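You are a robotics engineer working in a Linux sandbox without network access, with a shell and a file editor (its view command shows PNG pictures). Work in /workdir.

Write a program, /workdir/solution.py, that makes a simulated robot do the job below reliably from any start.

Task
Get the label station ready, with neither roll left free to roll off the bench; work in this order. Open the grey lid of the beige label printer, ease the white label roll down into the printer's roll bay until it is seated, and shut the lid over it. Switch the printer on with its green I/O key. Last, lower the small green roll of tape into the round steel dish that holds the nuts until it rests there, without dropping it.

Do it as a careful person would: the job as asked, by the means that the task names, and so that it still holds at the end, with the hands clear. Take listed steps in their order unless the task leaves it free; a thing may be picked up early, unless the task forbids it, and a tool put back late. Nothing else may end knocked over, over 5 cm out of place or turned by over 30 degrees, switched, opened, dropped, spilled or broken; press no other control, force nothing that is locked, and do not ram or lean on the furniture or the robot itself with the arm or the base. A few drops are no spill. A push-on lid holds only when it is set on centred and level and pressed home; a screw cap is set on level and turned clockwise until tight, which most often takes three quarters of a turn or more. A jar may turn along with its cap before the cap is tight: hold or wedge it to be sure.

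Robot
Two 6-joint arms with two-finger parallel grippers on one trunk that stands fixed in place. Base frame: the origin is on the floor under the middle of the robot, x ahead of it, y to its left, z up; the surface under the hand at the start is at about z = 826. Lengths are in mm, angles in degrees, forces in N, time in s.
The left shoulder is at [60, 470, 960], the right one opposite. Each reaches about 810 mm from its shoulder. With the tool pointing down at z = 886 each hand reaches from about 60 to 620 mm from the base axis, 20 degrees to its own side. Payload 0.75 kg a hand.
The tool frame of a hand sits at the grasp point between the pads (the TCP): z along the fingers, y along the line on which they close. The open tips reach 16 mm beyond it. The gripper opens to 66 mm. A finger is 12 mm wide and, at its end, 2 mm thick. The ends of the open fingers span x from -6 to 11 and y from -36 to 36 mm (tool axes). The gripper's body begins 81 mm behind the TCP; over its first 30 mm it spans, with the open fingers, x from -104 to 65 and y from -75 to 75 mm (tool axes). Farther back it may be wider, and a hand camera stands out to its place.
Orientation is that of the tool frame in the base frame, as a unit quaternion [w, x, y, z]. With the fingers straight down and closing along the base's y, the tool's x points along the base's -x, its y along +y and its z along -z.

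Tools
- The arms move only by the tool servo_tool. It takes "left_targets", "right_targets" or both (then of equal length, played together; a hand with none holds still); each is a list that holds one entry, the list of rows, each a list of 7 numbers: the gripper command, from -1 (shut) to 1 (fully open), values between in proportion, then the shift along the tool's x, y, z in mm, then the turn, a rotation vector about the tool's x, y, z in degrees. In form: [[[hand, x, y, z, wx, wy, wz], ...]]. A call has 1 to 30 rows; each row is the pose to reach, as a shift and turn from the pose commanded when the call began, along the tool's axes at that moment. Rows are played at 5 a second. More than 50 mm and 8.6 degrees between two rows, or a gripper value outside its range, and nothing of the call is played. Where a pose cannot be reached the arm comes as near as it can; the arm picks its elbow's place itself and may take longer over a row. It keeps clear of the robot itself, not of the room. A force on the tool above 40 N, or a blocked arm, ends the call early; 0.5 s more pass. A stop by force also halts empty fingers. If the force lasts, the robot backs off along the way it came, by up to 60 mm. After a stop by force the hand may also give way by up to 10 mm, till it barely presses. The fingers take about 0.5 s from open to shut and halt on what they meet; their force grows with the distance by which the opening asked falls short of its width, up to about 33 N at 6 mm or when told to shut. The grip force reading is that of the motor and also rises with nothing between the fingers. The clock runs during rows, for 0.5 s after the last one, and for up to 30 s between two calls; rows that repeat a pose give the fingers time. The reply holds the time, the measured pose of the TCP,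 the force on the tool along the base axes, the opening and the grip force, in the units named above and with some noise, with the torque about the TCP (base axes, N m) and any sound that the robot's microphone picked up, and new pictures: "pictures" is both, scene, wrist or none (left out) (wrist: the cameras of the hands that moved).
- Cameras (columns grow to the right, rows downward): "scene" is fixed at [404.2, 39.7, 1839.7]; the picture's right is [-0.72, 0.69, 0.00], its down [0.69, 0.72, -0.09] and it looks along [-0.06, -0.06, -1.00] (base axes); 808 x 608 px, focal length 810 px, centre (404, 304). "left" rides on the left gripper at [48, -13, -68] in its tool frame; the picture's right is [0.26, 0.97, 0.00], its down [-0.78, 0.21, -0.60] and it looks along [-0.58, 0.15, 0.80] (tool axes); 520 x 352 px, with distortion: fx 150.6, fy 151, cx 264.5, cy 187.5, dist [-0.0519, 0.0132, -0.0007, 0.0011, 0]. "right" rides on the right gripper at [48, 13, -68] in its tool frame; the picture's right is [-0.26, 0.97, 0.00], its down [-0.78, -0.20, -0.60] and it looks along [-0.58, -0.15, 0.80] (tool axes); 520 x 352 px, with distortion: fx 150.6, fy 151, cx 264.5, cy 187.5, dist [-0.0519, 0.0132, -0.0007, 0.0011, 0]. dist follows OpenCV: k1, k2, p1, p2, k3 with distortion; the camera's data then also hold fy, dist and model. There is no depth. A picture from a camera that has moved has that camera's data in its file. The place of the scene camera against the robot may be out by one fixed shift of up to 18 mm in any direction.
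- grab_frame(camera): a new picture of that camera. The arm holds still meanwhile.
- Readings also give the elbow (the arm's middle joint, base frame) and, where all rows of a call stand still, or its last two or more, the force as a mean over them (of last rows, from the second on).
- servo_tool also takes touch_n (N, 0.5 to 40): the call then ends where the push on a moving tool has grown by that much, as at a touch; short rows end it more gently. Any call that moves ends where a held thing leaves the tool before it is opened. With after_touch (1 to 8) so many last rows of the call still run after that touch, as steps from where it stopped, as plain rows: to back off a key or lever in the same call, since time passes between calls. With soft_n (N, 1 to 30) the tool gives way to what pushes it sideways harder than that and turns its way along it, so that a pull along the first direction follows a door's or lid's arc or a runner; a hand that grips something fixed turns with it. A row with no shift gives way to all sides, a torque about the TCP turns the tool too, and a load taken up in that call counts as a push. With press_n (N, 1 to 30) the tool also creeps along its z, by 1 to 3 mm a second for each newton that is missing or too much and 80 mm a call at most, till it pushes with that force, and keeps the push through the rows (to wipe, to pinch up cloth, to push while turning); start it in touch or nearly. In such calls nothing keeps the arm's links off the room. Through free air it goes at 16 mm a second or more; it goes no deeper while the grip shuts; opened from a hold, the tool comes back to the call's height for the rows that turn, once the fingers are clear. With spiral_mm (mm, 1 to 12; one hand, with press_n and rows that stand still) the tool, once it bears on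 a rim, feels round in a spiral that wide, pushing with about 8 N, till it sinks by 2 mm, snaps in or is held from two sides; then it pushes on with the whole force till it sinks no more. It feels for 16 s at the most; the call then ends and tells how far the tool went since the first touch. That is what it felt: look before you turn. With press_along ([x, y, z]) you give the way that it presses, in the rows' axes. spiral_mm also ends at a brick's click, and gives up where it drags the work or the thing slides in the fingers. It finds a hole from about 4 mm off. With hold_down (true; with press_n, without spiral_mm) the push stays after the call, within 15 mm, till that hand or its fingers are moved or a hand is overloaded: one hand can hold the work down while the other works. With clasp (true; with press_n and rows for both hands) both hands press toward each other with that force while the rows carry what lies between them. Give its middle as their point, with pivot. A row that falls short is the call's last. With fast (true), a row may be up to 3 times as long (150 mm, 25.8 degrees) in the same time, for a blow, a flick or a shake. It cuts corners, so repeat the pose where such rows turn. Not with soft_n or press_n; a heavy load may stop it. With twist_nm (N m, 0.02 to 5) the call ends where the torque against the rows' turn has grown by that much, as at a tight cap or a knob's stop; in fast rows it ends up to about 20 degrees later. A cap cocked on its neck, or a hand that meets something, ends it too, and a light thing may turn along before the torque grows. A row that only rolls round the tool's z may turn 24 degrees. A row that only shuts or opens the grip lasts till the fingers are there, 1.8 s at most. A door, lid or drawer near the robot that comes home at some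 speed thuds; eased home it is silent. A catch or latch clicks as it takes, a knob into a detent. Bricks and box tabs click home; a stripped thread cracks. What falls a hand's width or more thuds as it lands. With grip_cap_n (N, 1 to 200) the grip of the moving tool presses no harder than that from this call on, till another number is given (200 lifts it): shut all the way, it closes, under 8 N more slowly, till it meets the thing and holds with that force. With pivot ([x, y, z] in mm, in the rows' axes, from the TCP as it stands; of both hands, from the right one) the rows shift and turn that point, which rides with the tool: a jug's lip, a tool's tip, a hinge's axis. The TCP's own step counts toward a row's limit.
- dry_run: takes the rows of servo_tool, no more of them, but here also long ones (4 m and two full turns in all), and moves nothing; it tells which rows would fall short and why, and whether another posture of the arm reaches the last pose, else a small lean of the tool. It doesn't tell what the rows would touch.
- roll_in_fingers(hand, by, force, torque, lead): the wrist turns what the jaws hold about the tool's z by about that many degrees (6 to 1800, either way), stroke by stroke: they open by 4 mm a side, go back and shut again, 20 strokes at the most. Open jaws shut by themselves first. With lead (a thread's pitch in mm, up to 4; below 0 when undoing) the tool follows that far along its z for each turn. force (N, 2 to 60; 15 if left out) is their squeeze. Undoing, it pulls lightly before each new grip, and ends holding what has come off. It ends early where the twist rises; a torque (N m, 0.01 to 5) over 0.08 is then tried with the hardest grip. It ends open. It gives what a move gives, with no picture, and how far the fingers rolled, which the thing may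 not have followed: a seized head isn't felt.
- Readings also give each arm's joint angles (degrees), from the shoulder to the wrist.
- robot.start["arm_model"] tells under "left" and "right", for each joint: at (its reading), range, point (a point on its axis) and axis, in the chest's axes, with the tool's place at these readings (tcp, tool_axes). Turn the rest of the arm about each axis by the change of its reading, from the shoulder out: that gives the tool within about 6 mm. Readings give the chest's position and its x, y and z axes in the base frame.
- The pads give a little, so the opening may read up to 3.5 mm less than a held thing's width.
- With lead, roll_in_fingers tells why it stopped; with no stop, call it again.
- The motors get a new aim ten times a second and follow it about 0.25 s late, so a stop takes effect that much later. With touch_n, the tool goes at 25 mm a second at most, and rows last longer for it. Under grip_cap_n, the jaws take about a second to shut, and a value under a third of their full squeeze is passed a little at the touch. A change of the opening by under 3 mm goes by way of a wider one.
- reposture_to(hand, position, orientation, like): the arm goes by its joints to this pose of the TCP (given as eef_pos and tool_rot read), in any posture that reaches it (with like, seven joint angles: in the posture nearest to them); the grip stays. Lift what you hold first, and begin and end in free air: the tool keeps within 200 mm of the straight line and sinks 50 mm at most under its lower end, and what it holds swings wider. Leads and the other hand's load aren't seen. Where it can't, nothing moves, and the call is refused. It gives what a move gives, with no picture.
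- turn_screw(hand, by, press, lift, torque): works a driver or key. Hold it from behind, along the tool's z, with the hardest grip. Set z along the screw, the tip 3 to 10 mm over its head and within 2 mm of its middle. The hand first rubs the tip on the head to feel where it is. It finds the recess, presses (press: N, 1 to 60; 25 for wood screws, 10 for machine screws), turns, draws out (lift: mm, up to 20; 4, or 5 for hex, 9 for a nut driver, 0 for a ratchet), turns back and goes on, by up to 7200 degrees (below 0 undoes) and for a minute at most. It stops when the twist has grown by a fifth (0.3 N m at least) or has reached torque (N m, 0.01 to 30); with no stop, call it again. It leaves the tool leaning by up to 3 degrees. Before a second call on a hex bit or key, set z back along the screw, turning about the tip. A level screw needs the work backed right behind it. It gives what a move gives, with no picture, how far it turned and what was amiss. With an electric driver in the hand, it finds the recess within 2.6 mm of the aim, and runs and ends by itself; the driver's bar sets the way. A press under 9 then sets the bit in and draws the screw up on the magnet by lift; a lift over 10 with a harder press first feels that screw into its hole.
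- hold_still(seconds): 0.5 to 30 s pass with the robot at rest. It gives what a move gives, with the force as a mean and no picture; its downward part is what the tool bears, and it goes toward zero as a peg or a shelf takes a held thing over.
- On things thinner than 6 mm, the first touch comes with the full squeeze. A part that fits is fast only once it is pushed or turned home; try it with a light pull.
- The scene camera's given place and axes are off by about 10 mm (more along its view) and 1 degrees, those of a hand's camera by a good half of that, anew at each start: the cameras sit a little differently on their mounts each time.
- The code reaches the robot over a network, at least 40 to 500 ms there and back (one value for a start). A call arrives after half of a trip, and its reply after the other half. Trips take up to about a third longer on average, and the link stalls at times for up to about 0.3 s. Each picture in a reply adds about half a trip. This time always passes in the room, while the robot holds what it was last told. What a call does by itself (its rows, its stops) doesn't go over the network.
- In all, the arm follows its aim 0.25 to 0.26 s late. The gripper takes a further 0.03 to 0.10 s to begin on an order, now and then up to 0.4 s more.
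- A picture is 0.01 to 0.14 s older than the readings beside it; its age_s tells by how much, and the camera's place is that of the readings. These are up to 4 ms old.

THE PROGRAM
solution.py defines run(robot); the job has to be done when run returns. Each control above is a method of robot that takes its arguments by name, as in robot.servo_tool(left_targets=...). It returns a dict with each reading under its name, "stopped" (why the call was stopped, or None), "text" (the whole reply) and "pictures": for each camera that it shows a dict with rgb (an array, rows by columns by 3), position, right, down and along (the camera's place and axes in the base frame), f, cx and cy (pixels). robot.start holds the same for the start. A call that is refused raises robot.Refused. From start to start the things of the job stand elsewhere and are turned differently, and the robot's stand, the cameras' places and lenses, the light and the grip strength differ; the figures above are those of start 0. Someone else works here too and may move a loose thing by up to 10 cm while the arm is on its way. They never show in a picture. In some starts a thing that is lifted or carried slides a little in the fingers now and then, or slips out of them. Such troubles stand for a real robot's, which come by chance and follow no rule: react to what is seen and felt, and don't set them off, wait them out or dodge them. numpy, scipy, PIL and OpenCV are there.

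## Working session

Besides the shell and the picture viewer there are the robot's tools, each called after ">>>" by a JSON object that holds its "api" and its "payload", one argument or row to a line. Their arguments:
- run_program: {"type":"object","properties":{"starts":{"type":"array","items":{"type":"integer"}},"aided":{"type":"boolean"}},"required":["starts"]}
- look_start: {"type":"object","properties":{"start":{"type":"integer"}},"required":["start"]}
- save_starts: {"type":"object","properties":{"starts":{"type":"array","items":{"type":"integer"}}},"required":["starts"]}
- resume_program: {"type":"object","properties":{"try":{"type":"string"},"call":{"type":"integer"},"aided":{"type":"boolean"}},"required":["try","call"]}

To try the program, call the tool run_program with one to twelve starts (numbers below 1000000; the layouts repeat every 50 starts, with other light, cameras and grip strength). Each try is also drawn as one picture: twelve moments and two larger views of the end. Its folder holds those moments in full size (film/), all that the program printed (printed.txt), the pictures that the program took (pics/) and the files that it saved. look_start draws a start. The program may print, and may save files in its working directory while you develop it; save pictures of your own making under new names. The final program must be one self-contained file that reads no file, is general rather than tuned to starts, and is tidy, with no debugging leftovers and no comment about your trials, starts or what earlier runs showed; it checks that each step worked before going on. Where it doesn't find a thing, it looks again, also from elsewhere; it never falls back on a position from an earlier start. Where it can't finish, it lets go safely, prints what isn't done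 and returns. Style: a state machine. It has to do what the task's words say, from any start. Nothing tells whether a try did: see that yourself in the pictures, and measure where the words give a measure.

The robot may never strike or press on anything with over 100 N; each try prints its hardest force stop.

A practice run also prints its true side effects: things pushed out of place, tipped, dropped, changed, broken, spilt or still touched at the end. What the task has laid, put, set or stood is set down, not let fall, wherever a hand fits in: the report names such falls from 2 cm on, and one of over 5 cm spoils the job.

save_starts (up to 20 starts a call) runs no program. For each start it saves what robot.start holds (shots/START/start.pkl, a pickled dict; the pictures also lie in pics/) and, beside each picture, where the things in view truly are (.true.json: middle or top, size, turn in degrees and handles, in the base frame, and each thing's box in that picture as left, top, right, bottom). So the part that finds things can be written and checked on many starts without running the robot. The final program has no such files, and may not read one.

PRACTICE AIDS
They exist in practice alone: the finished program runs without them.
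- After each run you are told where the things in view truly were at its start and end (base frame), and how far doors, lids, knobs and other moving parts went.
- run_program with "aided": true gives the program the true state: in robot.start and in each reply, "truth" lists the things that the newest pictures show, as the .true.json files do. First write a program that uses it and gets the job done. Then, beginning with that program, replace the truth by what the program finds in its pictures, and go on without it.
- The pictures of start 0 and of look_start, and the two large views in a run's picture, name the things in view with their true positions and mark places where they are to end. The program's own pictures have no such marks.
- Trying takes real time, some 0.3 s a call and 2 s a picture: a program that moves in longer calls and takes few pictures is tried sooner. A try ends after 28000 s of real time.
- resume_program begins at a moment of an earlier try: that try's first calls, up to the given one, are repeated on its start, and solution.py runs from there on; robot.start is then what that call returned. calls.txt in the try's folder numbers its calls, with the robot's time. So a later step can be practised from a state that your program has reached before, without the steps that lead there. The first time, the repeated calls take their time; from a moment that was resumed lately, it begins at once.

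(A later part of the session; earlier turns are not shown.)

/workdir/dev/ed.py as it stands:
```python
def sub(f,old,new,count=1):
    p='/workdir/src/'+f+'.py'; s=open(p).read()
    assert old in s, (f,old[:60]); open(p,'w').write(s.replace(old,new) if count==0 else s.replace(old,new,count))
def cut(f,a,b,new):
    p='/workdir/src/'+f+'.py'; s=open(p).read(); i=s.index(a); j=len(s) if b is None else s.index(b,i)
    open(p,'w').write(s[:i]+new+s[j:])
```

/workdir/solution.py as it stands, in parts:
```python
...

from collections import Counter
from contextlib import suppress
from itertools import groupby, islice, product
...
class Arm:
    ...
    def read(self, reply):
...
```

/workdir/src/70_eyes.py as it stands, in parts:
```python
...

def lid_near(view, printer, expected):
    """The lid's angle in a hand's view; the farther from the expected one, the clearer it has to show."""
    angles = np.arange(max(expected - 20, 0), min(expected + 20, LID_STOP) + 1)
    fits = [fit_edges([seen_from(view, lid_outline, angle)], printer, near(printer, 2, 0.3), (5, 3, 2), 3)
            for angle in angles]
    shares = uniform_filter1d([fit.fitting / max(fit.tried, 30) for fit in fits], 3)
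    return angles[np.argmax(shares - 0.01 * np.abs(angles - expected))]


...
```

```bash
cd /workdir; for d in runs/027_*; do echo $d $(grep -E "  lit" $d/diag.txt | tr -d '\n') '|' $(grep -E "lid (near|above)" $d/diag.txt | sed 's/  lid //; s/expected/e/; s/known/k/; s/true/t/' | tr '\n' ';'); done; echo; sed -n '/== fetch_roll/,/== shut_lid/p' runs/027_start109/diag.txt | cut -c1-200 | head -50;  grep -A6 ">> inject" runs/027_start103/diag.txt | cut -c1-220
```

```text
runs/027_start101 lit False 0 lit False 0 lit True 343 | above 0.0 k 0.0 t -0.0;near 0.0 e 0.0 t -0.0;near 92.0 e 92.0 t 91.3;above 92.0 k 92.0 t 91.3;above 92.0 k 92.0 t 91.4;near 91.0 e 92.0 t 91.4;above 0 k 0 t -0.0;above 0 k 0 t -0.0;above 0 k 0 t -0.0;above 0 k 0 t -0.0;above 0 k 0 t -0.0;
runs/027_start103 lit False 0 lit False 0 lit True 301 | above 0.0 k 0.0 t -0.0;near 0.0 e 0.0 t -0.0;near 92.0 e 92.0 t 93.2;above 92.0 k 92.0 t 93.2;above 92.0 k 92.0 t 93.2;near 94.0 e 92.0 t 93.2;above 0 k 0 t -0.0;above 0 k 0 t -0.0;above 0 k 0 t -0.0;
runs/027_start105 lit False 0 lit False 0 lit True 321 | above 0.0 k 0.0 t -0.0;near 0.0 e 0.0 t -0.0;near 92.0 e 92.0 t 92.6;above 92.0 k 92.0 t 92.6;above 92.0 k 92.0 t 92.6;above 92.0 k 92.0 t 92.8;near 91.0 e 92.0 t 92.8;above 0 k 0 t -0.0;above 0 k 0 t -0.0;above 0 k 0 t -0.0;above 0 k 0 t -0.0;
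runs/027_start108 lit False 0 lit False 0 lit False 0 lit True 271 | above 0.0 k 0.0 t -0.0;near 0.0 e 0.0 t -0.0;near 92.0 e 92.0 t 92.1;above 92.0 k 92.0 t 92.1;above 92.0 k 92.0 t 92.3;near 92.0 e 92.0 t 92.3;above 0 k 0 t -0.0;above 0 k 0 t -0.0;above 0 k 0 t -0.0;above 0 k 0 t -0.0;
runs/027_start109 lit False 0 lit False 0 lit True 264 | above 0.0 k 0.0 t -0.0;near 0.0 e 0.0 t -0.0;near 92.0 e 92.0 t 91.8;above 92.0 k 92.0 t 91.8;above 92.0 k 92.0 t 91.8;above 92.0 k 92.0 t 92.0;near 92.0 e 92.0 t 92.0;above 0 k 0 t -0.0;above 0 k 0 t -0.0;above 0 k 0 t -0.0;
runs/027_start200 lit False 0 lit False 0 lit True 340 | above 0.0 k 0.0 t -0.0;near 0.0 e 0.0 t -0.0;near 92.0 e 92.0 t 91.9;above 92.0 k 92.0 t 91.9;above 92.0 k 92.0 t 91.9;above 92.0 k 92.0 t 92.1;near 92.0 e 92.0 t 92.1;above 0 k 0 t -0.0;above 0 k 0 t -0.0;above 0 k 0 t -0.0;
runs/027_start57 lit False 0 lit False 0 lit True 376 | above 0.0 k 0.0 t -0.0;near 0.0 e 0.0 t -0.0;near 91.0 e 92.0 t 92.1;above 91.0 k 91.0 t 92.1;above 91.0 k 91.0 t 92.1;above 91.0 k 91.0 t 92.3;near 92.0 e 91.0 t 92.3;above 0 k 0 t -0.0;above 0 k 0 t -0.0;above 0 k 0 t -0.0;

== fetch_roll [55] t140 lid 91.8 roll [  -1. -197.  -39.] yaw 15.0 tilt 0 tape [328.0, -307.0, 835.0] 0
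  pinch right az 15 dip 20 [ 86.1  -2.1 140.2 -90.   62.7  44.7]
  roll_near 90/90 [-0.8 -1.   0.   0.   0.   0.7] err [-1.2  2.1  0. ] yaw 0.8 tilt -0.0/0
  roll_near 88/90 [ 0.1 -0.   0.   0.   0.  -0.1] err [-1.1  2.1  0. ] yaw 0.7 tilt -0.0/0
  roll_near 86/90 [-0.2  0.4  0.   0.   0.   0.1] err [-1.4  2.5  0. ] yaw 0.8 tilt -0.0/0
  work [65] miss [-1.5 -0.5 -4.5 -0.6  0.5  0.2] gap 29.6 lid 91.8 roll [ -13. -200.  -29.] yaw 16.0 tilt 17 tape [328.0, -307.0, 835.0] 0
  held 69/72 change [-0.3 -1.5  0.   3.2 -0.3  0. ] err [-0.1  1.4 -1.5] yaw 0.9 tilt 17.7/18 gap 29.2
>> inject lodge 42
lay_roll: the right arm has no clear way
== recover [68] t161 lid 91.8 roll [ -15. -200.   -6.] yaw 15.0 tilt 18 tape [328.0, -307.0, 835.0] 0
== lay_roll [70] t166 lid 91.8 roll [ -15. -199.   -5.] yaw 16.0 tilt 19 tape [328.0, -307.0, 835.0] 0
  held 72/72 change [ 0.2  0.6 -0.2 -1.2  0.2 -0. ] err [1.8 3.7 0.5] yaw 3.9 tilt 21.2/24 gap 29.0
  work [76] miss [0.5 0.5 0.1 0.2 0.1 0.1] gap 65.9 lid 91.8 roll [ -12. -168.  -39.] yaw -18.0 tilt 4 tape [328.0, -307.0, 835.0] 0
== review [76] t181 lid 91.8 roll [ -12. -168.  -39.] yaw -18.0 tilt 4 tape [328.0, -307.0, 835.0] 0
  find_dish 65/72 [ 490.3 -158.9  868. ]
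  find_tape 78/80 [ 327.8 -303.2  835.1] [-0.2  3.8  0.1]
  find_roll 99/100 [ 342.6 -119.8  864. ] [-0.4  3.2  0. ] yaw 0.0 tilt -0.0/4
  lid above 92.0 known 92.0 true 91.8
== fetch_roll [78] t183 lid 91.8 roll [ -12. -168.  -39.] yaw -18.0 tilt 4 tape [328.0, -307.0, 835.0] 0
  pinch left az -18 dip 20 [ 88.9  37.4  76.8 -78.2  65.1  18.2]
  roll_near 88/88 [ 1.3 -3.1  0.   0.   0.  -0.2] err [0.9 0.1 0. ] yaw -0.1 tilt -0.0/4
  roll_near 89/89 [ 0.3 -0.4  0.   0.   0.   0. ] err [ 1.2 -0.2  0. ] yaw -0.1 tilt -0.0/4
  roll_near 86/89 [-0.3  0.3  0.   0.   0.   0. ] err [0.9 0.  0. ] yaw -0.1 tilt -0.0/4
  work [88] miss [-0.3  2.6 -6.6  1.   0.2  0.5] gap 31.0 lid 91.8 roll [ -21. -161.  -31.] yaw -17.0 tilt 14 tape [328.0, -307.0, 835.0] 0
  held 69/71 change [ 0.4  2.4 -0.1 -5.   0.3 -0. ] err [ 1.3 -0.3 -0.4] yaw -0.5 tilt 15.8/17 gap 29.7
== seat_roll [91] t204 lid 91.8 roll [ -23. -161.   -7.] yaw -17.0 tilt 17 tape [328.0, -307.0, 835.0] 0
  held 59/70 change [ 0.1 -2.3 -0.3  4.   0.2 -0. ] err [ 0.1  1.3 -1.6] yaw 0.4 tilt 16.8/17 gap 28.5
  printer_near [-2.7  0.2 -0.1 -0.1  0.3 -0. ] err [-2.   0.9 -1.8 -0.1  0.3  0.1]
  work [103] miss [-0.3  0.6 -0.7  0.1 -0.  -0. ] gap 66.0 lid 92.0 roll [ 94.   1. -27.] yaw -89.0 tilt 4 tape [328.0, -307.0, 835.0] 0
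== check_bay [103] t234 lid 92.0 roll [ 94.   1. -27.] yaw -89.0 tilt 4 tape [328.0, -307.0, 835.0] 0
  printer_near [-0.9  0.7 -0.   0.3 -0.3 -0.1] err [-0.2  1.4 -1.7  0.3 -0.3  0.1]
  printer_near [-0.7 -0.   0.9  0.2 -0.5  0.3] err [ 0.   0.7 -0.8  0.2 -0.5  0.4]
  in bay 126/140 [ 94.1   1.1 -26.9] [-0.5 57.3 -0.1] lid 92.0 roll [ 94.   1. -27.] yaw -89.0 tilt 4 tape [328.0, -307.0, 835.0] 0
== review [107] t238 lid 92.0 roll [ 94.   1. -27.] yaw -89.0 tilt 4 tape [328.0, -307.0, 835.0] 0
  find_dish 65/72 [ 490.4 -158.9  868. ]
  find_tape 78/80 [ 327.7 -303.1  835.4] [-0.3  3.9  0.4]
  lid above 92.0 known 92.0 true 92.0
== shut_lid [109] t242 lid 92.0 roll [ 94.   1. -27.] yaw -89.0 tilt 4 tape [328.0, -307.0, 835.0] 0
>> inject lodge 22
  work [80] miss [-1.3  0.3 -2.  -0.   0.3 -0.2] gap 49.6 lid 93.2 roll [ 94.   0. -27.] yaw -92.0 tilt 4 tape [441.0, -248.0, 835.0] 0
>> lodged lid 93.2 roll [ 94.   0. -27.] yaw -92.0 tilt 4 tape [441.0, -248.0, 835.0] 0
== check_bay [80] t201 lid 93.2 roll [ 94.   0. -27.] yaw -92.0 tilt 4 tape [441.0, -248.0, 835.0] 0
  printer_near [-1.9 -0.2 -0.4  0.1 -0.  -0.1] err [ 2.5 -3.4 -1.6  0.1 -0.  -0.7]
  printer_near [ 0.6  0.7 -0.1  0.1  0.1 -0.3] err [ 5.1 -2.5 -1.3  0.1  0.1 -0.8]
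  in bay 162/188 [ 94.9   0.1 -26.8] [ 2.2 57.3 -0.4] lid 93.2 roll [ 94.   0. -27.] yaw -92.0 tilt 4 tape [441.0, -248.0, 835.0] 0
```

```bash
cd /workdir; sed -n '/== put_back/,$p' runs/027_start101/diag.txt | cut -c1-200 | head -40
```

```text
== put_back [135] t286 lid -0.0 roll [ 92.   0. -27.] yaw -91.0 tilt 4 tape [395.0, -99.0, 943.0] 0
  work [139] miss [ 1.   0.2  0.4  0.1 -0.2  0.2] gap 34.6 lid -0.0 roll [ 92.   0. -27.] yaw -91.0 tilt 4 tape [299.0, -170.0, 835.0] 0
== review [139] t298 lid -0.0 roll [ 92.   0. -27.] yaw -91.0 tilt 4 tape [299.0, -170.0, 835.0] 0
  find_dish 72/72 [439.3 -61.2 868. ]
  find_tape 69/80 [ 298.8 -171.2  835. ] [-0.2 -1.2  0. ]
  lid above 0 known 0 true -0.0
  find_dish 72/72 [439.3 -61.2 868. ]
  tape in dish False
== fetch_tape [141] t300 lid -0.0 roll [ 92.   0. -27.] yaw -91.0 tilt 4 tape [299.0, -170.0, 835.0] 0
  tape_near 80/80 [ 0.7 -0.9  0.6 -0.   0.  -0.1] err [ 0.5 -2.1  0.7]
  tape_near 3/78 None err 
A thing is not where it was; looking again.
== review [148] t311 lid -0.0 roll [ 92.   0. -27.] yaw -91.0 tilt 4 tape [351.0, -176.0, 835.0] 0
  find_dish 72/72 [439.3 -61.2 868. ]
  find_tape 66/80 [ 350.4 -177.   835.5] [-0.6 -1.   0.5]
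  lid above 0 known 0 true -0.0
  find_dish 72/72 [439.3 -61.2 868. ]
  tape in dish False
== fetch_tape [150] t313 lid -0.0 roll [ 92.   0. -27.] yaw -91.0 tilt 4 tape [351.0, -176.0, 835.0] 0
  tape_near 80/80 [ 0.4 -1.2 -0.1 -0.   0.  -0. ] err [-0.3 -2.3  0.3]
  tape_near 77/77 [-0.1 -0.1 -0.1  0.   0.   0. ] err [-0.4 -2.3  0.3]
  tape_near 66/66 [-0.1 -0.   0.1  0.   0.   0. ] err [-0.5 -2.4  0.4]
  work [159] miss [-0.8 -0.9 -0.8  0.1  0.2 -0.1] gap 19.5 lid -0.0 roll [ 92.   0. -27.] yaw -91.0 tilt 4 tape [351.0, -176.0, 835.0] 0
  held 46/47 change [ 1.5 -1.2 -0.8 -0.1  0.7  0. ] err [-0.9 -2.9 -0.4] gap 13.6
== set_tape [162] t330 lid -0.0 roll [ 92.   0. -27.] yaw -91.0 tilt 4 tape [350.0, -176.0, 861.0] 0
  held 45/47 change [-0.  -0.  -0.   0.1 -0.  -0. ] err [-0.8 -3.3 -0.3] gap 13.6
  work [168] miss [ 0.7  0.6  1.7  0.3 -0.1  0.2] gap 26.3 lid -0.0 roll [ 92.   0. -27.] yaw -91.0 tilt 4 tape [441.0, -59.0, 857.0] 0
== review [168] t342 lid -0.0 roll [ 92.   0. -27.] yaw -91.0 tilt 4 tape [441.0, -59.0, 857.0] 0
  find_dish 72/72 [439.3 -61.2 868. ]
  find_tape 80/80 [438.6 -60.2 836.5] [ -2.4  -1.2 -20.5]
  lid above 0 known 0 true -0.0
  find_dish 72/72 [439.3 -61.2 868. ]
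  tape in dish True
The label station is ready.
END lid -0.0 roll [ 92.   0. -27.] yaw -91.0 tilt 4 tape [441.0, -59.0, 857.0] 0
```

```bash
cd /workdir; python - <<'E'
exec(open('dev/ed.py').read())
cut('00_head','"""Gets','\nfrom collections','''"""Gets the label station ready: loads the label printer, switches it on, and lays the tape in the dish.

Things are found by fitting the edges of their shapes to the pictures. The printer also serves as the
target from which the arms and the cameras are calibrated. Both rolls are wider than the fingers open or
nearly so, and are taken by their wall, with one finger in the core. Job is the state machine.
"""
''')
E
cat src/*.py > solution.py; python dev/lint.py; python -c "import solution"; cp solution.py dev/final_a.py
```

```text
unused top ['run'] twice []
unused methods []
unused attrs set()
dish_edges unused {'_eye'} shadows 
undefined set()
blank runs []
```

>>> {"api": "run_program", "payload": {
  "starts": [20,21,22,23,24,25,26,27,28,29,30,31]
}}

```text
start 20: the program ran to its end; ended at 368 s after 166 calls; force stops 0; side effects: none; picture: runs/028_start20/film.png
truly, at the start (base frame, mm): printer lid middle [457.0, 95.0, 928.0], turned to -0.0 degrees (shut 0.0, open 105.0); label roll middle [349.0, -90.0, 864.0], turned -148.0 degrees; printer power key middle [355.0, 135.0, 901.0], slid to -0.0 (shut 0.0, open 2.0); insulating tape middle [444.0, -252.0, 835.0], turned -98.0 degrees; parts dish top [490.0, -110.0, 840.0], turned -90.0 degrees; print key middle [355.0, 55.0, 901.0], slid to -0.0 (shut 0.0, open 2.0); label printer middle [417.0, 95.0, 864.0], turned -90.0 degrees; nut middle [460.0, -122.0, 844.0], turned 25.0 degrees; nut middle [482.0, -80.0, 844.0], turned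 -21.0 degrees; nut middle [488.0, -113.0, 844.0], turned 2.0 degrees; nut middle [494.0, -141.0, 844.0], turned -90.0 degrees; steel parts dish middle [490.0, -110.0, 847.0], turned -90.0 degrees; nut middle [516.0, -126.0, 844.0], turned -67.0 degrees; nut middle [520.0, -99.0, 844.0], turned -44.0 degrees; label printer plug middle [585.0, 263.0, 906.0], turned 0.0 degrees; barcode scanner middle [638.0, -40.0, 922.0], turned -90.0 degrees
truly, at the end (base frame, mm): printer lid middle [457.0, 95.0, 928.0], turned to -0.0 degrees (shut 0.0, open 105.0); printer's roll bay top [458.0, 95.0, 838.0], turned -90.0 degrees; printer power key middle [355.0, 135.0, 901.0], slid to -0.0 (shut 0.0, open 2.0); insulating tape middle [491.0, -109.0, 857.0], turned -98.0 degrees; parts dish top [490.0, -110.0, 840.0], turned -90.0 degrees; scale power key middle [322.0, -560.0, 869.0], slid to -0.0 (shut 0.0, open 2.0); tare key middle [322.0, -600.0, 869.0], slid to -0.0 (shut 0.0, open 2.0); parts scale middle [425.0, -485.0, 863.0], turned -90.0 degrees
truly, parts that move: printer lid turns from 0 (shut) to 105 (open) degrees: -0 at the start, -0 to 94 on the way, -0 at the end; printer power key slides from 0 (shut) to 2 (open) mm: -0 at the start, -0 to 1.5 on the way, -0 at the end; print key slides from 0 (shut) to 2 (open) mm: -0 at the start, -0 to -0 on the way, -0 at the end; scale power key slides from 0 (shut) to 2 (open) mm: -0 at the start, -0 to -0 on the way, -0 at the end; tare key slides from 0 (shut) to 2 (open) mm: -0 at the start, -0 to -0 on the way, -0 at the end; scanner trigger slides from 0 (shut) to 4 (open) mm: -0 at the start, -0 to -0 on the way, -0 at the end; left bench drawer slides from 0 (shut) to 360 (open) mm: 0 at the start, 0 to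 0 on the way, 0 at the end
The label station is ready.

start 21: the program ran to its end; ended at 392 s after 166 calls; force stops 0; side effects: none; picture: runs/028_start21/film.png
truly, at the start (base frame, mm): printer lid middle [407.0, 145.0, 928.0], turned to -0.0 degrees (shut 0.0, open 105.0); label roll middle [245.0, -66.0, 864.0], turned -168.0 degrees; printer power key middle [305.0, 185.0, 901.0], slid to -0.0 (shut 0.0, open 2.0); insulating tape middle [268.0, -205.0, 835.0], turned 39.0 degrees; parts dish top [440.0, -60.0, 840.0], turned -90.0 degrees; print key middle [305.0, 105.0, 901.0], slid to -0.0 (shut 0.0, open 2.0); label printer middle [367.0, 145.0, 864.0], turned -90.0 degrees; nut middle [410.0, -72.0, 844.0], turned 25.0 degrees; label printer plug middle [535.0, 313.0, 906.0], turned 0.0 degrees; nut middle [438.0, -63.0, 844.0], turned 2.0 degrees; nut middle [444.0, -91.0, 844.0], turned -90.0 degrees; nut middle [432.0, -30.0, 844.0], turned -21.0 degrees; steel parts dish middle [440.0, -60.0, 847.0], turned -90.0 degrees; nut middle [466.0, -76.0, 844.0], turned -67.0 degrees; nut middle [470.0, -49.0, 844.0], turned -44.0 degrees; label printer cord middle [509.0, 237.0, 836.0]
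truly, at the end (base frame, mm): printer lid middle [407.0, 145.0, 928.0], turned to -0.0 degrees (shut 0.0, open 105.0); printer power key middle [305.0, 185.0, 901.0], slid to -0.0 (shut 0.0, open 2.0); insulating tape middle [442.0, -61.0, 857.0], turned 51.0 degrees; parts dish top [440.0, -60.0, 840.0], turned -90.0 degrees; scale power key middle [272.0, -510.0, 869.0], slid to -0.0 (shut 0.0, open 2.0); tare key middle [272.0, -550.0, 869.0], slid to -0.0 (shut 0.0, open 2.0); parts scale middle [375.0, -435.0, 863.0], turned -90.0 degrees; label printer plug middle [535.0, 313.0, 906.0], turned 0.0 degrees
truly, parts that move: printer lid turns from 0 (shut) to 105 (open) degrees: -0 at the start, -0 to 93.6 on the way, -0 at the end; printer power key slides from 0 (shut) to 2 (open) mm: -0 at the start, -0 to 1.5 on the way, -0 at the end; print key slides from 0 (shut) to 2 (open) mm: -0 at the start, -0 to -0 on the way, -0 at the end; scale power key slides from 0 (shut) to 2 (open) mm: -0 at the start, -0 to -0 on the way, -0 at the end; tare key slides from 0 (shut) to 2 (open) mm: -0 at the start, -0 to -0 on the way, -0 at the end; come key slides from 0 (shut) to 2 (open) mm: -0 at the start, -0 to -0 on the way, -0 at the end; down key slides from 0 (shut) to 2 (open) mm: -0 at the start, -0 to -0 on the way, -0 at the end; scanner trigger slides from 0 (shut) to 4 (open) mm: -0 at the start, -0 to -0 on the way, -0 at the end
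The label station is ready.

start 22: the program ran to its end; ended at 315 s after 138 calls; force stops 0; side effects: none; picture: runs/028_start22/film.png
truly, at the start (base frame, mm): printer lid middle [507.0, 95.0, 928.0], turned to -0.0 degrees (shut 0.0, open 105.0); label roll middle [336.0, -128.0, 864.0], turned 81.0 degrees; printer power key middle [405.0, 135.0, 901.0], slid to -0.0 (shut 0.0, open 2.0); insulating tape middle [503.0, -243.0, 835.0], turned 104.0 degrees; parts dish top [540.0, -110.0, 840.0], turned -90.0 degrees; print key middle [405.0, 55.0, 901.0], slid to -0.0 (shut 0.0, open 2.0); label printer middle [467.0, 95.0, 864.0], turned -90.0 degrees; nut middle [510.0, -122.0, 844.0], turned 25.0 degrees; nut middle [532.0, -80.0, 844.0], turned -21.0 degrees; nut middle [538.0, -113.0, 844.0], turned 2.0 degrees; steel parts dish middle [540.0, -110.0, 847.0], turned -90.0 degrees; nut middle [544.0, -141.0, 844.0], turned -90.0 degrees; nut middle [566.0, -126.0, 844.0], turned -67.0 degrees; nut middle [570.0, -99.0, 844.0], turned -44.0 degrees
truly, at the end (base frame, mm): printer lid middle [507.0, 95.0, 928.0], turned to -0.0 degrees (shut 0.0, open 105.0); printer's roll bay top [508.0, 95.0, 838.0], turned -90.0 degrees; printer power key middle [405.0, 135.0, 901.0], slid to -0.0 (shut 0.0, open 2.0); insulating tape middle [542.0, -108.0, 857.0], turned 102.0 degrees; parts dish top [540.0, -110.0, 840.0], turned -90.0 degrees; scale power key middle [372.0, -560.0, 869.0], slid to -0.0 (shut 0.0, open 2.0); tare key middle [372.0, -600.0, 869.0], slid to -0.0 (shut 0.0, open 2.0); parts scale middle [475.0, -485.0, 863.0], turned -90.0 degrees
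truly, parts that move: printer lid turns from 0 (shut) to 105 (open) degrees: -0 at the start, -0 to 93.2 on the way, -0 at the end; printer power key slides from 0 (shut) to 2 (open) mm: -0 at the start, -0 to 1.5 on the way, -0 at the end; print key slides from 0 (shut) to 2 (open) mm: -0 at the start, -0 to -0 on the way, -0 at the end; scale power key slides from 0 (shut) to 2 (open) mm: -0 at the start, -0 to -0 on the way, -0 at the end; tare key slides from 0 (shut) to 2 (open) mm: -0 at the start, -0 to -0 on the way, -0 at the end; scanner trigger slides from 0 (shut) to 4 (open) mm: -0 at the start, -0 to -0 on the way, -0 at the end; left bench drawer slides from 0 (shut) to 360 (open) mm: 0 at the start, 0 to 0 on the way, 0 at the end
The label station is ready.

start 23: the program ran to its end; ended at 411 s after 166 calls; force stops 0; side effects: none; picture: runs/028_start23/film.png
truly, at the start (base frame, mm): printer lid middle [407.0, 45.0, 928.0], turned to -0.0 degrees (shut 0.0, open 105.0); label roll middle [253.0, -266.0, 864.0], turned 11.0 degrees; printer's roll bay top [408.0, 45.0, 838.0], turned -90.0 degrees; printer power key middle [305.0, 85.0, 901.0], slid to -0.0 (shut 0.0, open 2.0); insulating tape middle [430.0, -323.0, 835.0], turned -110.0 degrees; parts dish top [440.0, -160.0, 840.0], turned -90.0 degrees; print key middle [305.0, 5.0, 901.0], slid to -0.0 (shut 0.0, open 2.0); nut middle [410.0, -172.0, 844.0], turned 25.0 degrees; nut middle [444.0, -191.0, 844.0], turned -90.0 degrees; nut middle [438.0, -163.0, 844.0], turned 2.0 degrees; nut middle [432.0, -130.0, 844.0], turned -21.0 degrees; steel parts dish middle [440.0, -160.0, 847.0], turned -90.0 degrees; nut middle [466.0, -176.0, 844.0], turned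 -67.0 degrees; nut middle [470.0, -149.0, 844.0], turned -44.0 degrees; barcode scanner middle [588.0, -90.0, 922.0], turned -90.0 degrees; label printer middle [367.0, 45.0, 864.0], turned -90.0 degrees
truly, at the end (base frame, mm): printer lid middle [407.0, 45.0, 928.0], turned to -0.0 degrees (shut 0.0, open 105.0); printer's roll bay top [408.0, 45.0, 838.0], turned -90.0 degrees; printer power key middle [305.0, 85.0, 901.0], slid to -0.0 (shut 0.0, open 2.0); insulating tape middle [442.0, -159.0, 857.0], turned -110.0 degrees; parts dish top [440.0, -160.0, 840.0], turned -90.0 degrees; scale power key middle [272.0, -610.0, 869.0], slid to -0.0 (shut 0.0, open 2.0); tare key middle [272.0, -650.0, 869.0], slid to -0.0 (shut 0.0, open 2.0); parts scale middle [375.0, -535.0, 863.0], turned -90.0 degrees
truly, parts that move: printer lid turns from 0 (shut) to 105 (open) degrees: -0 at the start, -0 to 92.8 on the way, -0 at the end; printer power key slides from 0 (shut) to 2 (open) mm: -0 at the start, -0 to 1.5 on the way, -0 at the end; print key slides from 0 (shut) to 2 (open) mm: -0 at the start, -0 to -0 on the way, -0 at the end; scale power key slides from 0 (shut) to 2 (open) mm: -0 at the start, -0 to -0 on the way, -0 at the end; tare key slides from 0 (shut) to 2 (open) mm: -0 at the start, -0 to -0 on the way, -0 at the end; scanner trigger slides from 0 (shut) to 4 (open) mm: -0 at the start, -0 to -0 on the way, -0 at the end; left bench drawer slides from 0 (shut) to 360 (open) mm: 0 at the start, 0 to 0 on the way, 0 at the end
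The label station is ready.

start 24: the program ran to its end; ended at 757 s after 235 calls; force stops 0; side effects: label roll is still touched; picture: runs/028_start24/film.png
truly, at the start (base frame, mm): printer lid middle [457.0, 145.0, 928.0], turned to -0.0 degrees (shut 0.0, open 105.0); label roll middle [347.0, -154.0, 864.0], turned -179.0 degrees; printer power key middle [355.0, 185.0, 901.0], slid to -0.0 (shut 0.0, open 2.0); insulating tape middle [507.0, -194.0, 835.0], turned 144.0 degrees; parts dish top [490.0, -60.0, 840.0], turned -90.0 degrees; print key middle [355.0, 105.0, 901.0], slid to -0.0 (shut 0.0, open 2.0); label printer middle [417.0, 145.0, 864.0], turned -90.0 degrees; nut middle [460.0, -72.0, 844.0], turned 25.0 degrees; nut middle [488.0, -63.0, 844.0], turned 2.0 degrees; nut middle [494.0, -91.0, 844.0], turned -90.0 degrees; nut middle [482.0, -30.0, 844.0], turned -21.0 degrees; steel parts dish middle [490.0, -60.0, 847.0], turned -90.0 degrees; nut middle [516.0, -76.0, 844.0], turned -67.0 degrees; nut middle [520.0, -49.0, 844.0], turned -44.0 degrees
truly, at the end (base frame, mm): printer lid middle [564.0, 145.0, 980.0], turned to 92.5 degrees (shut 0.0, open 105.0); label roll middle [212.0, -93.0, 779.0], turned 90.0 degrees; printer's roll bay top [458.0, 145.0, 838.0], turned -90.0 degrees; printer power key middle [355.0, 185.0, 901.0], slid to -0.0 (shut 0.0, open 2.0); insulating tape middle [507.0, -194.0, 835.0], turned 144.0 degrees; parts dish top [490.0, -60.0, 840.0], turned -90.0 degrees; scale power key middle [322.0, -510.0, 869.0], slid to -0.0 (shut 0.0, open 2.0); tare key middle [322.0, -550.0, 869.0], slid to -0.0 (shut 0.0, open 2.0); parts scale middle [425.0, -435.0, 863.0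], turned -90.0 degrees
truly, parts that move: printer lid turns from 0 (shut) to 105 (open) degrees: -0 at the start, -0 to 93.5 on the way, 92.5 at the end; printer power key slides from 0 (shut) to 2 (open) mm: -0 at the start, -0 to -0 on the way, -0 at the end; print key slides from 0 (shut) to 2 (open) mm: -0 at the start, -0 to -0 on the way, -0 at the end; scale power key slides from 0 (shut) to 2 (open) mm: -0 at the start, -0 to -0 on the way, -0 at the end; tare key slides from 0 (shut) to 2 (open) mm: -0 at the start, -0 to -0 on the way, -0 at the end; left bench drawer slides from 0 (shut) to 360 (open) mm: 0 at the start, 0 to 0 on the way, 0 at the end; scanner trigger slides from 0 (shut) to 4 (open) mm: -0 at the start, -0 to -0 on the way, -0 at the end
A thing is not where it was; looking again.
review: the label roll is not to be seen
A thing is not where it was; looking again.
review: the label roll is not to be seen
A thing is not where it was; looking again.
A thing is not where it was; looking again.
A thing is not where it was; looking again.
A thing is not where it was; looking again.
A thing is not where it was; looking again.
review: the label roll is not to be seen
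review: the label roll is not to be seen
shove_roll: the hand cannot get there
A thing is not where it was; looking again.
shove_roll: the hand cannot get there
A thing is not where it was; looking again.
A thing is not where it was; looking again.
Not done: seat the label roll; shut the lid; switch the printer on; lay the tape in the dish.

start 25: the program ran to its end; ended at 337 s after 152 calls; force stops 0; side effects: none; picture: runs/028_start25/film.png
truly, at the start (base frame, mm): printer lid middle [407.0, 145.0, 928.0], turned to -0.0 degrees (shut 0.0, open 105.0); label roll middle [285.0, -55.0, 864.0], turned -11.0 degrees; printer power key middle [305.0, 185.0, 901.0], slid to -0.0 (shut 0.0, open 2.0); insulating tape middle [235.0, -174.0, 835.0], turned 123.0 degrees; parts dish top [440.0, -60.0, 840.0], turned -90.0 degrees; print key middle [305.0, 105.0, 901.0], slid to -0.0 (shut 0.0, open 2.0); label printer middle [367.0, 145.0, 864.0], turned -90.0 degrees; nut middle [410.0, -72.0, 844.0], turned 25.0 degrees; nut middle [438.0, -63.0, 844.0], turned 2.0 degrees; nut middle [444.0, -91.0, 844.0], turned -90.0 degrees; nut middle [432.0, -30.0, 844.0], turned -21.0 degrees; steel parts dish middle [440.0, -60.0, 847.0], turned -90.0 degrees; nut middle [466.0, -76.0, 844.0], turned -67.0 degrees; nut middle [470.0, -49.0, 844.0], turned -44.0 degrees; label printer plug middle [535.0, 313.0, 906.0], turned 0.0 degrees; barcode scanner middle [588.0, 10.0, 922.0], turned -90.0 degrees
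truly, at the end (base frame, mm): printer lid middle [407.0, 145.0, 928.0], turned to -0.0 degrees (shut 0.0, open 105.0); printer power key middle [305.0, 185.0, 901.0], slid to -0.0 (shut 0.0, open 2.0); insulating tape middle [442.0, -60.0, 857.0], turned 135.0 degrees; parts dish top [440.0, -60.0, 840.0], turned -90.0 degrees; scale power key middle [272.0, -510.0, 869.0], slid to -0.0 (shut 0.0, open 2.0); tare key middle [272.0, -550.0, 869.0], slid to -0.0 (shut 0.0, open 2.0); parts scale middle [375.0, -435.0, 863.0], turned -90.0 degrees; label printer plug middle [535.0, 313.0, 906.0], turned 0.0 degrees
truly, parts that move: printer lid turns from 0 (shut) to 105 (open) degrees: -0 at the start, -0 to 92.7 on the way, -0 at the end; printer power key slides from 0 (shut) to 2 (open) mm: -0 at the start, -0 to 1.5 on the way, -0 at the end; print key slides from 0 (shut) to 2 (open) mm: -0 at the start, -0 to -0 on the way, -0 at the end; scale power key slides from 0 (shut) to 2 (open) mm: -0 at the start, -0 to -0 on the way, -0 at the end; tare key slides from 0 (shut) to 2 (open) mm: -0 at the start, -0 to -0 on the way, -0 at the end; scanner trigger slides from 0 (shut) to 4 (open) mm: -0 at the start, -0 to -0 on the way, -0 at the end; left bench drawer slides from 0 (shut) to 360 (open) mm: 0 at the start, 0 to 0 on the way, 0 at the end
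The label station is ready.

start 26: the program ran to its end; ended at 435 s after 178 calls; force stops 0; side effects: none; picture: runs/028_start26/film.png
truly, at the start (base frame, mm): printer lid middle [407.0, 95.0, 928.0], turned to -0.0 degrees (shut 0.0, open 105.0); label roll middle [285.0, -171.0, 864.0], turned 18.0 degrees; printer power key middle [305.0, 135.0, 901.0], slid to -0.0 (shut 0.0, open 2.0); insulating tape middle [264.0, -280.0, 835.0], turned -111.0 degrees; parts dish top [440.0, -110.0, 840.0], turned -90.0 degrees; print key middle [305.0, 55.0, 901.0], slid to -0.0 (shut 0.0, open 2.0); label printer middle [367.0, 95.0, 864.0], turned -90.0 degrees; nut middle [410.0, -122.0, 844.0], turned 25.0 degrees; nut middle [432.0, -80.0, 844.0], turned -21.0 degrees; nut middle [438.0, -113.0, 844.0], turned 2.0 degrees; nut middle [444.0, -141.0, 844.0], turned -90.0 degrees; steel parts dish middle [440.0, -110.0, 847.0], turned -90.0 degrees; nut middle [466.0, -126.0, 844.0], turned -67.0 degrees; nut middle [470.0, -99.0, 844.0], turned -44.0 degrees; label printer plug middle [535.0, 263.0, 906.0], turned 0.0 degrees; barcode scanner middle [588.0, -40.0, 922.0], turned -90.0 degrees
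truly, at the end (base frame, mm): printer lid middle [407.0, 95.0, 928.0], turned to -0.0 degrees (shut 0.0, open 105.0); printer's roll bay top [408.0, 95.0, 838.0], turned -90.0 degrees; printer power key middle [305.0, 135.0, 901.0], slid to -0.0 (shut 0.0, open 2.0); insulating tape middle [442.0, -110.0, 857.0], turned -110.0 degrees; parts dish top [440.0, -110.0, 840.0], turned -90.0 degrees; scale power key middle [272.0, -560.0, 869.0], slid to -0.0 (shut 0.0, open 2.0); tare key middle [272.0, -600.0, 869.0], slid to -0.0 (shut 0.0, open 2.0); parts scale middle [375.0, -485.0, 863.0], turned -90.0 degrees
truly, parts that move: printer lid turns from 0 (shut) to 105 (open) degrees: -0 at the start, -0 to 94.4 on the way, -0 at the end; printer power key slides from 0 (shut) to 2 (open) mm: -0 at the start, -0 to 1.5 on the way, -0 at the end; print key slides from 0 (shut) to 2 (open) mm: -0 at the start, -0 to -0 on the way, -0 at the end; scale power key slides from 0 (shut) to 2 (open) mm: -0 at the start, -0 to -0 on the way, -0 at the end; tare key slides from 0 (shut) to 2 (open) mm: -0 at the start, -0 to -0 on the way, -0 at the end; scanner trigger slides from 0 (shut) to 4 (open) mm: -0 at the start, -0 to -0 on the way, -0 at the end; left bench drawer slides from 0 (shut) to 360 (open) mm: 0 at the start, 0 to 0 on the way, 0 at the end; right bench drawer slides from 0 (shut) to 360 (open) mm: 0 at the start, 0 to 0 on the way, 0 at the end
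A thing is not where it was; looking again.
The label station is ready.

start 27: the program ran to its end; ended at 397 s after 164 calls; force stops 0; side effects: none; picture: runs/028_start27/film.png
truly, at the start (base frame, mm): printer lid middle [407.0, 45.0, 928.0], turned to -0.0 degrees (shut 0.0, open 105.0); label roll middle [280.0, -85.0, 864.0], turned 118.0 degrees; printer power key middle [305.0, 85.0, 901.0], slid to -0.0 (shut 0.0, open 2.0); insulating tape middle [254.0, -281.0, 835.0], turned 32.0 degrees; parts dish top [440.0, -160.0, 840.0], turned -90.0 degrees; print key middle [305.0, 5.0, 901.0], slid to -0.0 (shut 0.0, open 2.0); nut middle [410.0, -172.0, 844.0], turned 25.0 degrees; nut middle [432.0, -130.0, 844.0], turned -21.0 degrees; nut middle [438.0, -163.0, 844.0], turned 2.0 degrees; label printer middle [367.0, 45.0, 864.0], turned -90.0 degrees; steel parts dish middle [440.0, -160.0, 847.0], turned -90.0 degrees; nut middle [444.0, -191.0, 844.0], turned -90.0 degrees; nut middle [466.0, -176.0, 844.0], turned -67.0 degrees; nut middle [470.0, -149.0, 844.0], turned -44.0 degrees; barcode scanner middle [588.0, -90.0, 922.0], turned -90.0 degrees; label printer plug middle [535.0, 213.0, 906.0], turned 0.0 degrees
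truly, at the end (base frame, mm): printer lid middle [407.0, 45.0, 928.0], turned to -0.0 degrees (shut 0.0, open 105.0); printer's roll bay top [408.0, 45.0, 838.0], turned -90.0 degrees; printer power key middle [305.0, 85.0, 901.0], slid to -0.0 (shut 0.0, open 2.0); insulating tape middle [440.0, -160.0, 857.0], turned 44.0 degrees; parts dish top [440.0, -160.0, 840.0], turned -90.0 degrees; scale power key middle [272.0, -610.0, 869.0], slid to -0.0 (shut 0.0, open 2.0); tare key middle [272.0, -650.0, 869.0], slid to -0.0 (shut 0.0, open 2.0); parts scale middle [375.0, -535.0, 863.0], turned -90.0 degrees
truly, parts that move: printer lid turns from 0 (shut) to 105 (open) degrees: -0 at the start, -0 to 92.6 on the way, -0 at the end; printer power key slides from 0 (shut) to 2 (open) mm: -0 at the start, -0 to 1.5 on the way, -0 at the end; print key slides from 0 (shut) to 2 (open) mm: -0 at the start, -0 to -0 on the way, -0 at the end; scale power key slides from 0 (shut) to 2 (open) mm: -0 at the start, -0 to -0 on the way, -0 at the end; tare key slides from 0 (shut) to 2 (open) mm: -0 at the start, -0 to -0 on the way, -0 at the end; scanner trigger slides from 0 (shut) to 4 (open) mm: -0 at the start, -0 to -0 on the way, -0 at the end; left bench drawer slides from 0 (shut) to 360 (open) mm: 0 at the start, 0 to 0 on the way, 0 at the end
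A thing is not where it was; looking again.
The label station is ready.

start 28: the program ran to its end; ended at 370 s after 160 calls; force stops 0; side effects: none; picture: runs/028_start28/film.png
truly, at the start (base frame, mm): printer lid middle [457.0, 145.0, 928.0], turned to -0.0 degrees (shut 0.0, open 105.0); label roll middle [294.0, -147.0, 864.0], turned 8.0 degrees; printer power key middle [355.0, 185.0, 901.0], slid to -0.0 (shut 0.0, open 2.0); insulating tape middle [419.0, -218.0, 835.0], turned 129.0 degrees; parts dish top [490.0, -60.0, 840.0], turned -90.0 degrees; print key middle [355.0, 105.0, 901.0], slid to -0.0 (shut 0.0, open 2.0); label printer middle [417.0, 145.0, 864.0], turned -90.0 degrees; nut middle [460.0, -72.0, 844.0], turned 25.0 degrees; nut middle [488.0, -63.0, 844.0], turned 2.0 degrees; nut middle [494.0, -91.0, 844.0], turned -90.0 degrees; nut middle [482.0, -30.0, 844.0], turned -21.0 degrees; steel parts dish middle [490.0, -60.0, 847.0], turned -90.0 degrees; nut middle [516.0, -76.0, 844.0], turned -67.0 degrees; nut middle [520.0, -49.0, 844.0], turned -44.0 degrees
truly, at the end (base frame, mm): printer lid middle [457.0, 145.0, 928.0], turned to -0.0 degrees (shut 0.0, open 105.0); printer power key middle [355.0, 185.0, 901.0], slid to -0.0 (shut 0.0, open 2.0); insulating tape middle [492.0, -60.0, 857.0], turned 127.0 degrees; parts dish top [490.0, -60.0, 840.0], turned -90.0 degrees; scale power key middle [322.0, -510.0, 869.0], slid to -0.0 (shut 0.0, open 2.0); tare key middle [322.0, -550.0, 869.0], slid to -0.0 (shut 0.0, open 2.0); parts scale middle [425.0, -435.0, 863.0], turned -90.0 degrees
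truly, parts that move: printer lid turns from 0 (shut) to 105 (open) degrees: -0 at the start, -0 to 94.2 on the way, -0 at the end; printer power key slides from 0 (shut) to 2 (open) mm: -0 at the start, -0 to 1.5 on the way, -0 at the end; print key slides from 0 (shut) to 2 (open) mm: -0 at the start, -0 to -0 on the way, -0 at the end; scale power key slides from 0 (shut) to 2 (open) mm: -0 at the start, -0 to -0 on the way, -0 at the end; tare key slides from 0 (shut) to 2 (open) mm: -0 at the start, -0 to -0 on the way, -0 at the end; scanner trigger slides from 0 (shut) to 4 (open) mm: -0 at the start, -0 to -0 on the way, -0 at the end; left bench drawer slides from 0 (shut) to 360 (open) mm: 0 at the start, 0 to 0 on the way, 0 at the end; right bench drawer slides from 0 (shut) to 360 (open) mm: 0 at the start, 0 to 0 on the way, 0 at the end
The label station is ready.

start 29: the program ran to its end; ended at 422 s after 168 calls; force stops 0; side effects: none; picture: runs/028_start29/film.png
truly, at the start (base frame, mm): printer lid middle [457.0, 145.0, 928.0], turned to -0.0 degrees (shut 0.0, open 105.0); label roll middle [336.0, 16.0, 864.0], turned 25.0 degrees; printer's roll bay top [458.0, 145.0, 838.0], turned -90.0 degrees; printer power key middle [355.0, 185.0, 901.0], slid to -0.0 (shut 0.0, open 2.0); insulating tape middle [383.0, -181.0, 835.0], turned 1.0 degrees; parts dish top [490.0, -60.0, 840.0], turned -90.0 degrees; print key middle [355.0, 105.0, 901.0], slid to -0.0 (shut 0.0, open 2.0); scale power key middle [322.0, -510.0, 869.0], slid to -0.0 (shut 0.0, open 2.0); tare key middle [322.0, -550.0, 869.0], slid to -0.0 (shut 0.0, open 2.0); parts scale middle [425.0, -435.0, 863.0], turned -90.0 degrees; label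 printer middle [417.0, 145.0, 864.0], turned -90.0 degrees; nut middle [482.0, -30.0, 844.0], turned -21.0 degrees; nut middle [460.0, -72.0, 844.0], turned 25.0 degrees
truly, at the end (base frame, mm): printer lid middle [457.0, 145.0, 928.0], turned to -0.0 degrees (shut 0.0, open 105.0); printer power key middle [355.0, 185.0, 901.0], slid to -0.0 (shut 0.0, open 2.0); insulating tape middle [493.0, -59.0, 857.0], turned 17.0 degrees; parts dish top [490.0, -60.0, 840.0], turned -90.0 degrees; scale power key middle [322.0, -510.0, 869.0], slid to -0.0 (shut 0.0, open 2.0); tare key middle [322.0, -550.0, 869.0], slid to -0.0 (shut 0.0, open 2.0); parts scale middle [425.0, -435.0, 863.0], turned -90.0 degrees
truly, parts that move: printer lid turns from 0 (shut) to 105 (open) degrees: -0 at the start, -0 to 93.8 on the way, -0 at the end; printer power key slides from 0 (shut) to 2 (open) mm: -0 at the start, -0 to 1.5 on the way, -0 at the end; print key slides from 0 (shut) to 2 (open) mm: -0 at the start, -0 to -0 on the way, -0 at the end; scale power key slides from 0 (shut) to 2 (open) mm: -0 at the start, -0 to -0 on the way, -0 at the end; tare key slides from 0 (shut) to 2 (open) mm: -0 at the start, -0 to -0 on the way, -0 at the end; scanner trigger slides from 0 (shut) to 4 (open) mm: -0 at the start, -0 to -0 on the way, -0 at the end; left bench drawer slides from 0 (shut) to 360 (open) mm: 0 at the start, 0 to 0 on the way, 0 at the end
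The label station is ready.

start 30: the program ran to its end; ended at 373 s after 143 calls; force stops 0; side effects: none; picture: runs/028_start30/film.png
truly, at the start (base frame, mm): printer lid middle [457.0, 145.0, 928.0], turned to -0.0 degrees (shut 0.0, open 105.0); label roll middle [344.0, -148.0, 864.0], turned -60.0 degrees; printer power key middle [355.0, 185.0, 901.0], slid to -0.0 (shut 0.0, open 2.0); insulating tape middle [536.0, -215.0, 835.0], turned 129.0 degrees; parts dish top [490.0, -60.0, 840.0], turned -90.0 degrees; print key middle [355.0, 105.0, 901.0], slid to -0.0 (shut 0.0, open 2.0); label printer middle [417.0, 145.0, 864.0], turned -90.0 degrees; nut middle [460.0, -72.0, 844.0], turned 25.0 degrees; nut middle [488.0, -63.0, 844.0], turned 2.0 degrees; nut middle [482.0, -30.0, 844.0], turned -21.0 degrees; nut middle [494.0, -91.0, 844.0], turned -90.0 degrees; steel parts dish middle [490.0, -60.0, 847.0], turned -90.0 degrees; nut middle [516.0, -76.0, 844.0], turned -67.0 degrees; nut middle [520.0, -49.0, 844.0], turned -44.0 degrees
truly, at the end (base frame, mm): printer lid middle [457.0, 145.0, 928.0], turned to -0.0 degrees (shut 0.0, open 105.0); printer power key middle [355.0, 185.0, 901.0], slid to -0.0 (shut 0.0, open 2.0); insulating tape middle [492.0, -58.0, 857.0], turned 129.0 degrees; parts dish top [490.0, -60.0, 840.0], turned -90.0 degrees; scale power key middle [322.0, -510.0, 869.0], slid to -0.0 (shut 0.0, open 2.0); tare key middle [322.0, -550.0, 869.0], slid to -0.0 (shut 0.0, open 2.0); parts scale middle [425.0, -435.0, 863.0], turned -90.0 degrees
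truly, parts that move: printer lid turns from 0 (shut) to 105 (open) degrees: -0 at the start, -0 to 93.3 on the way, -0 at the end; printer power key slides from 0 (shut) to 2 (open) mm: -0 at the start, -0 to 1.5 on the way, -0 at the end; print key slides from 0 (shut) to 2 (open) mm: -0 at the start, -0 to -0 on the way, -0 at the end; scale power key slides from 0 (shut) to 2 (open) mm: -0 at the start, -0 to -0 on the way, -0 at the end; tare key slides from 0 (shut) to 2 (open) mm: -0 at the start, -0 to -0 on the way, -0 at the end; scanner trigger slides from 0 (shut) to 4 (open) mm: -0 at the start, -0 to -0 on the way, -0 at the end; left bench drawer slides from 0 (shut) to 360 (open) mm: 0 at the start, 0 to 0 on the way, 0 at the end
A thing is not where it was; looking again.
The label station is ready.

start 31: the program ran to its end; ended at 383 s after 144 calls; force stops 0; side effects: none; picture: runs/028_start31/film.png
truly, at the start (base frame, mm): printer lid middle [407.0, 95.0, 928.0], turned to -0.0 degrees (shut 0.0, open 105.0); label roll middle [275.0, -134.0, 864.0], turned -65.0 degrees; printer power key middle [305.0, 135.0, 901.0], slid to -0.0 (shut 0.0, open 2.0); insulating tape middle [301.0, -264.0, 835.0], turned 6.0 degrees; parts dish top [440.0, -110.0, 840.0], turned -90.0 degrees; print key middle [305.0, 55.0, 901.0], slid to -0.0 (shut 0.0, open 2.0); label printer middle [367.0, 95.0, 864.0], turned -90.0 degrees; nut middle [410.0, -122.0, 844.0], turned 25.0 degrees; nut middle [432.0, -80.0, 844.0], turned -21.0 degrees; nut middle [438.0, -113.0, 844.0], turned 2.0 degrees; nut middle [444.0, -141.0, 844.0], turned -90.0 degrees; steel parts dish middle [440.0, -110.0, 847.0], turned -90.0 degrees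; nut middle [466.0, -126.0, 844.0], turned -67.0 degrees; nut middle [470.0, -99.0, 844.0], turned -44.0 degrees; label printer plug middle [535.0, 263.0, 906.0], turned 0.0 degrees; barcode scanner middle [588.0, -40.0, 922.0], turned -90.0 degrees
truly, at the end (base frame, mm): printer lid middle [407.0, 95.0, 928.0], turned to -0.0 degrees (shut 0.0, open 105.0); printer power key middle [305.0, 135.0, 901.0], slid to -0.0 (shut 0.0, open 2.0); insulating tape middle [444.0, -109.0, 857.0], turned 24.0 degrees; parts dish top [440.0, -110.0, 840.0], turned -90.0 degrees; scale power key middle [272.0, -560.0, 869.0], slid to -0.0 (shut 0.0, open 2.0); tare key middle [272.0, -600.0, 869.0], slid to -0.0 (shut 0.0, open 2.0); parts scale middle [375.0, -485.0, 863.0], turned -90.0 degrees
truly, parts that move: printer lid turns from 0 (shut) to 105 (open) degrees: -0 at the start, -0 to 93.6 on the way, -0 at the end; printer power key slides from 0 (shut) to 2 (open) mm: -0 at the start, -0 to 1.3 on the way, -0 at the end; print key slides from 0 (shut) to 2 (open) mm: -0 at the start, -0 to -0 on the way, -0 at the end; scale power key slides from 0 (shut) to 2 (open) mm: -0 at the start, -0 to -0 on the way, -0 at the end; tare key slides from 0 (shut) to 2 (open) mm: -0 at the start, -0 to -0 on the way, -0 at the end; scanner trigger slides from 0 (shut) to 4 (open) mm: -0 at the start, -0 to -0 on the way, -0 at the end; left bench drawer slides from 0 (shut) to 360 (open) mm: 0 at the start, 0 to 0 on the way, 0 at the end
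A thing is not where it was; looking again.
The label station is ready.
```

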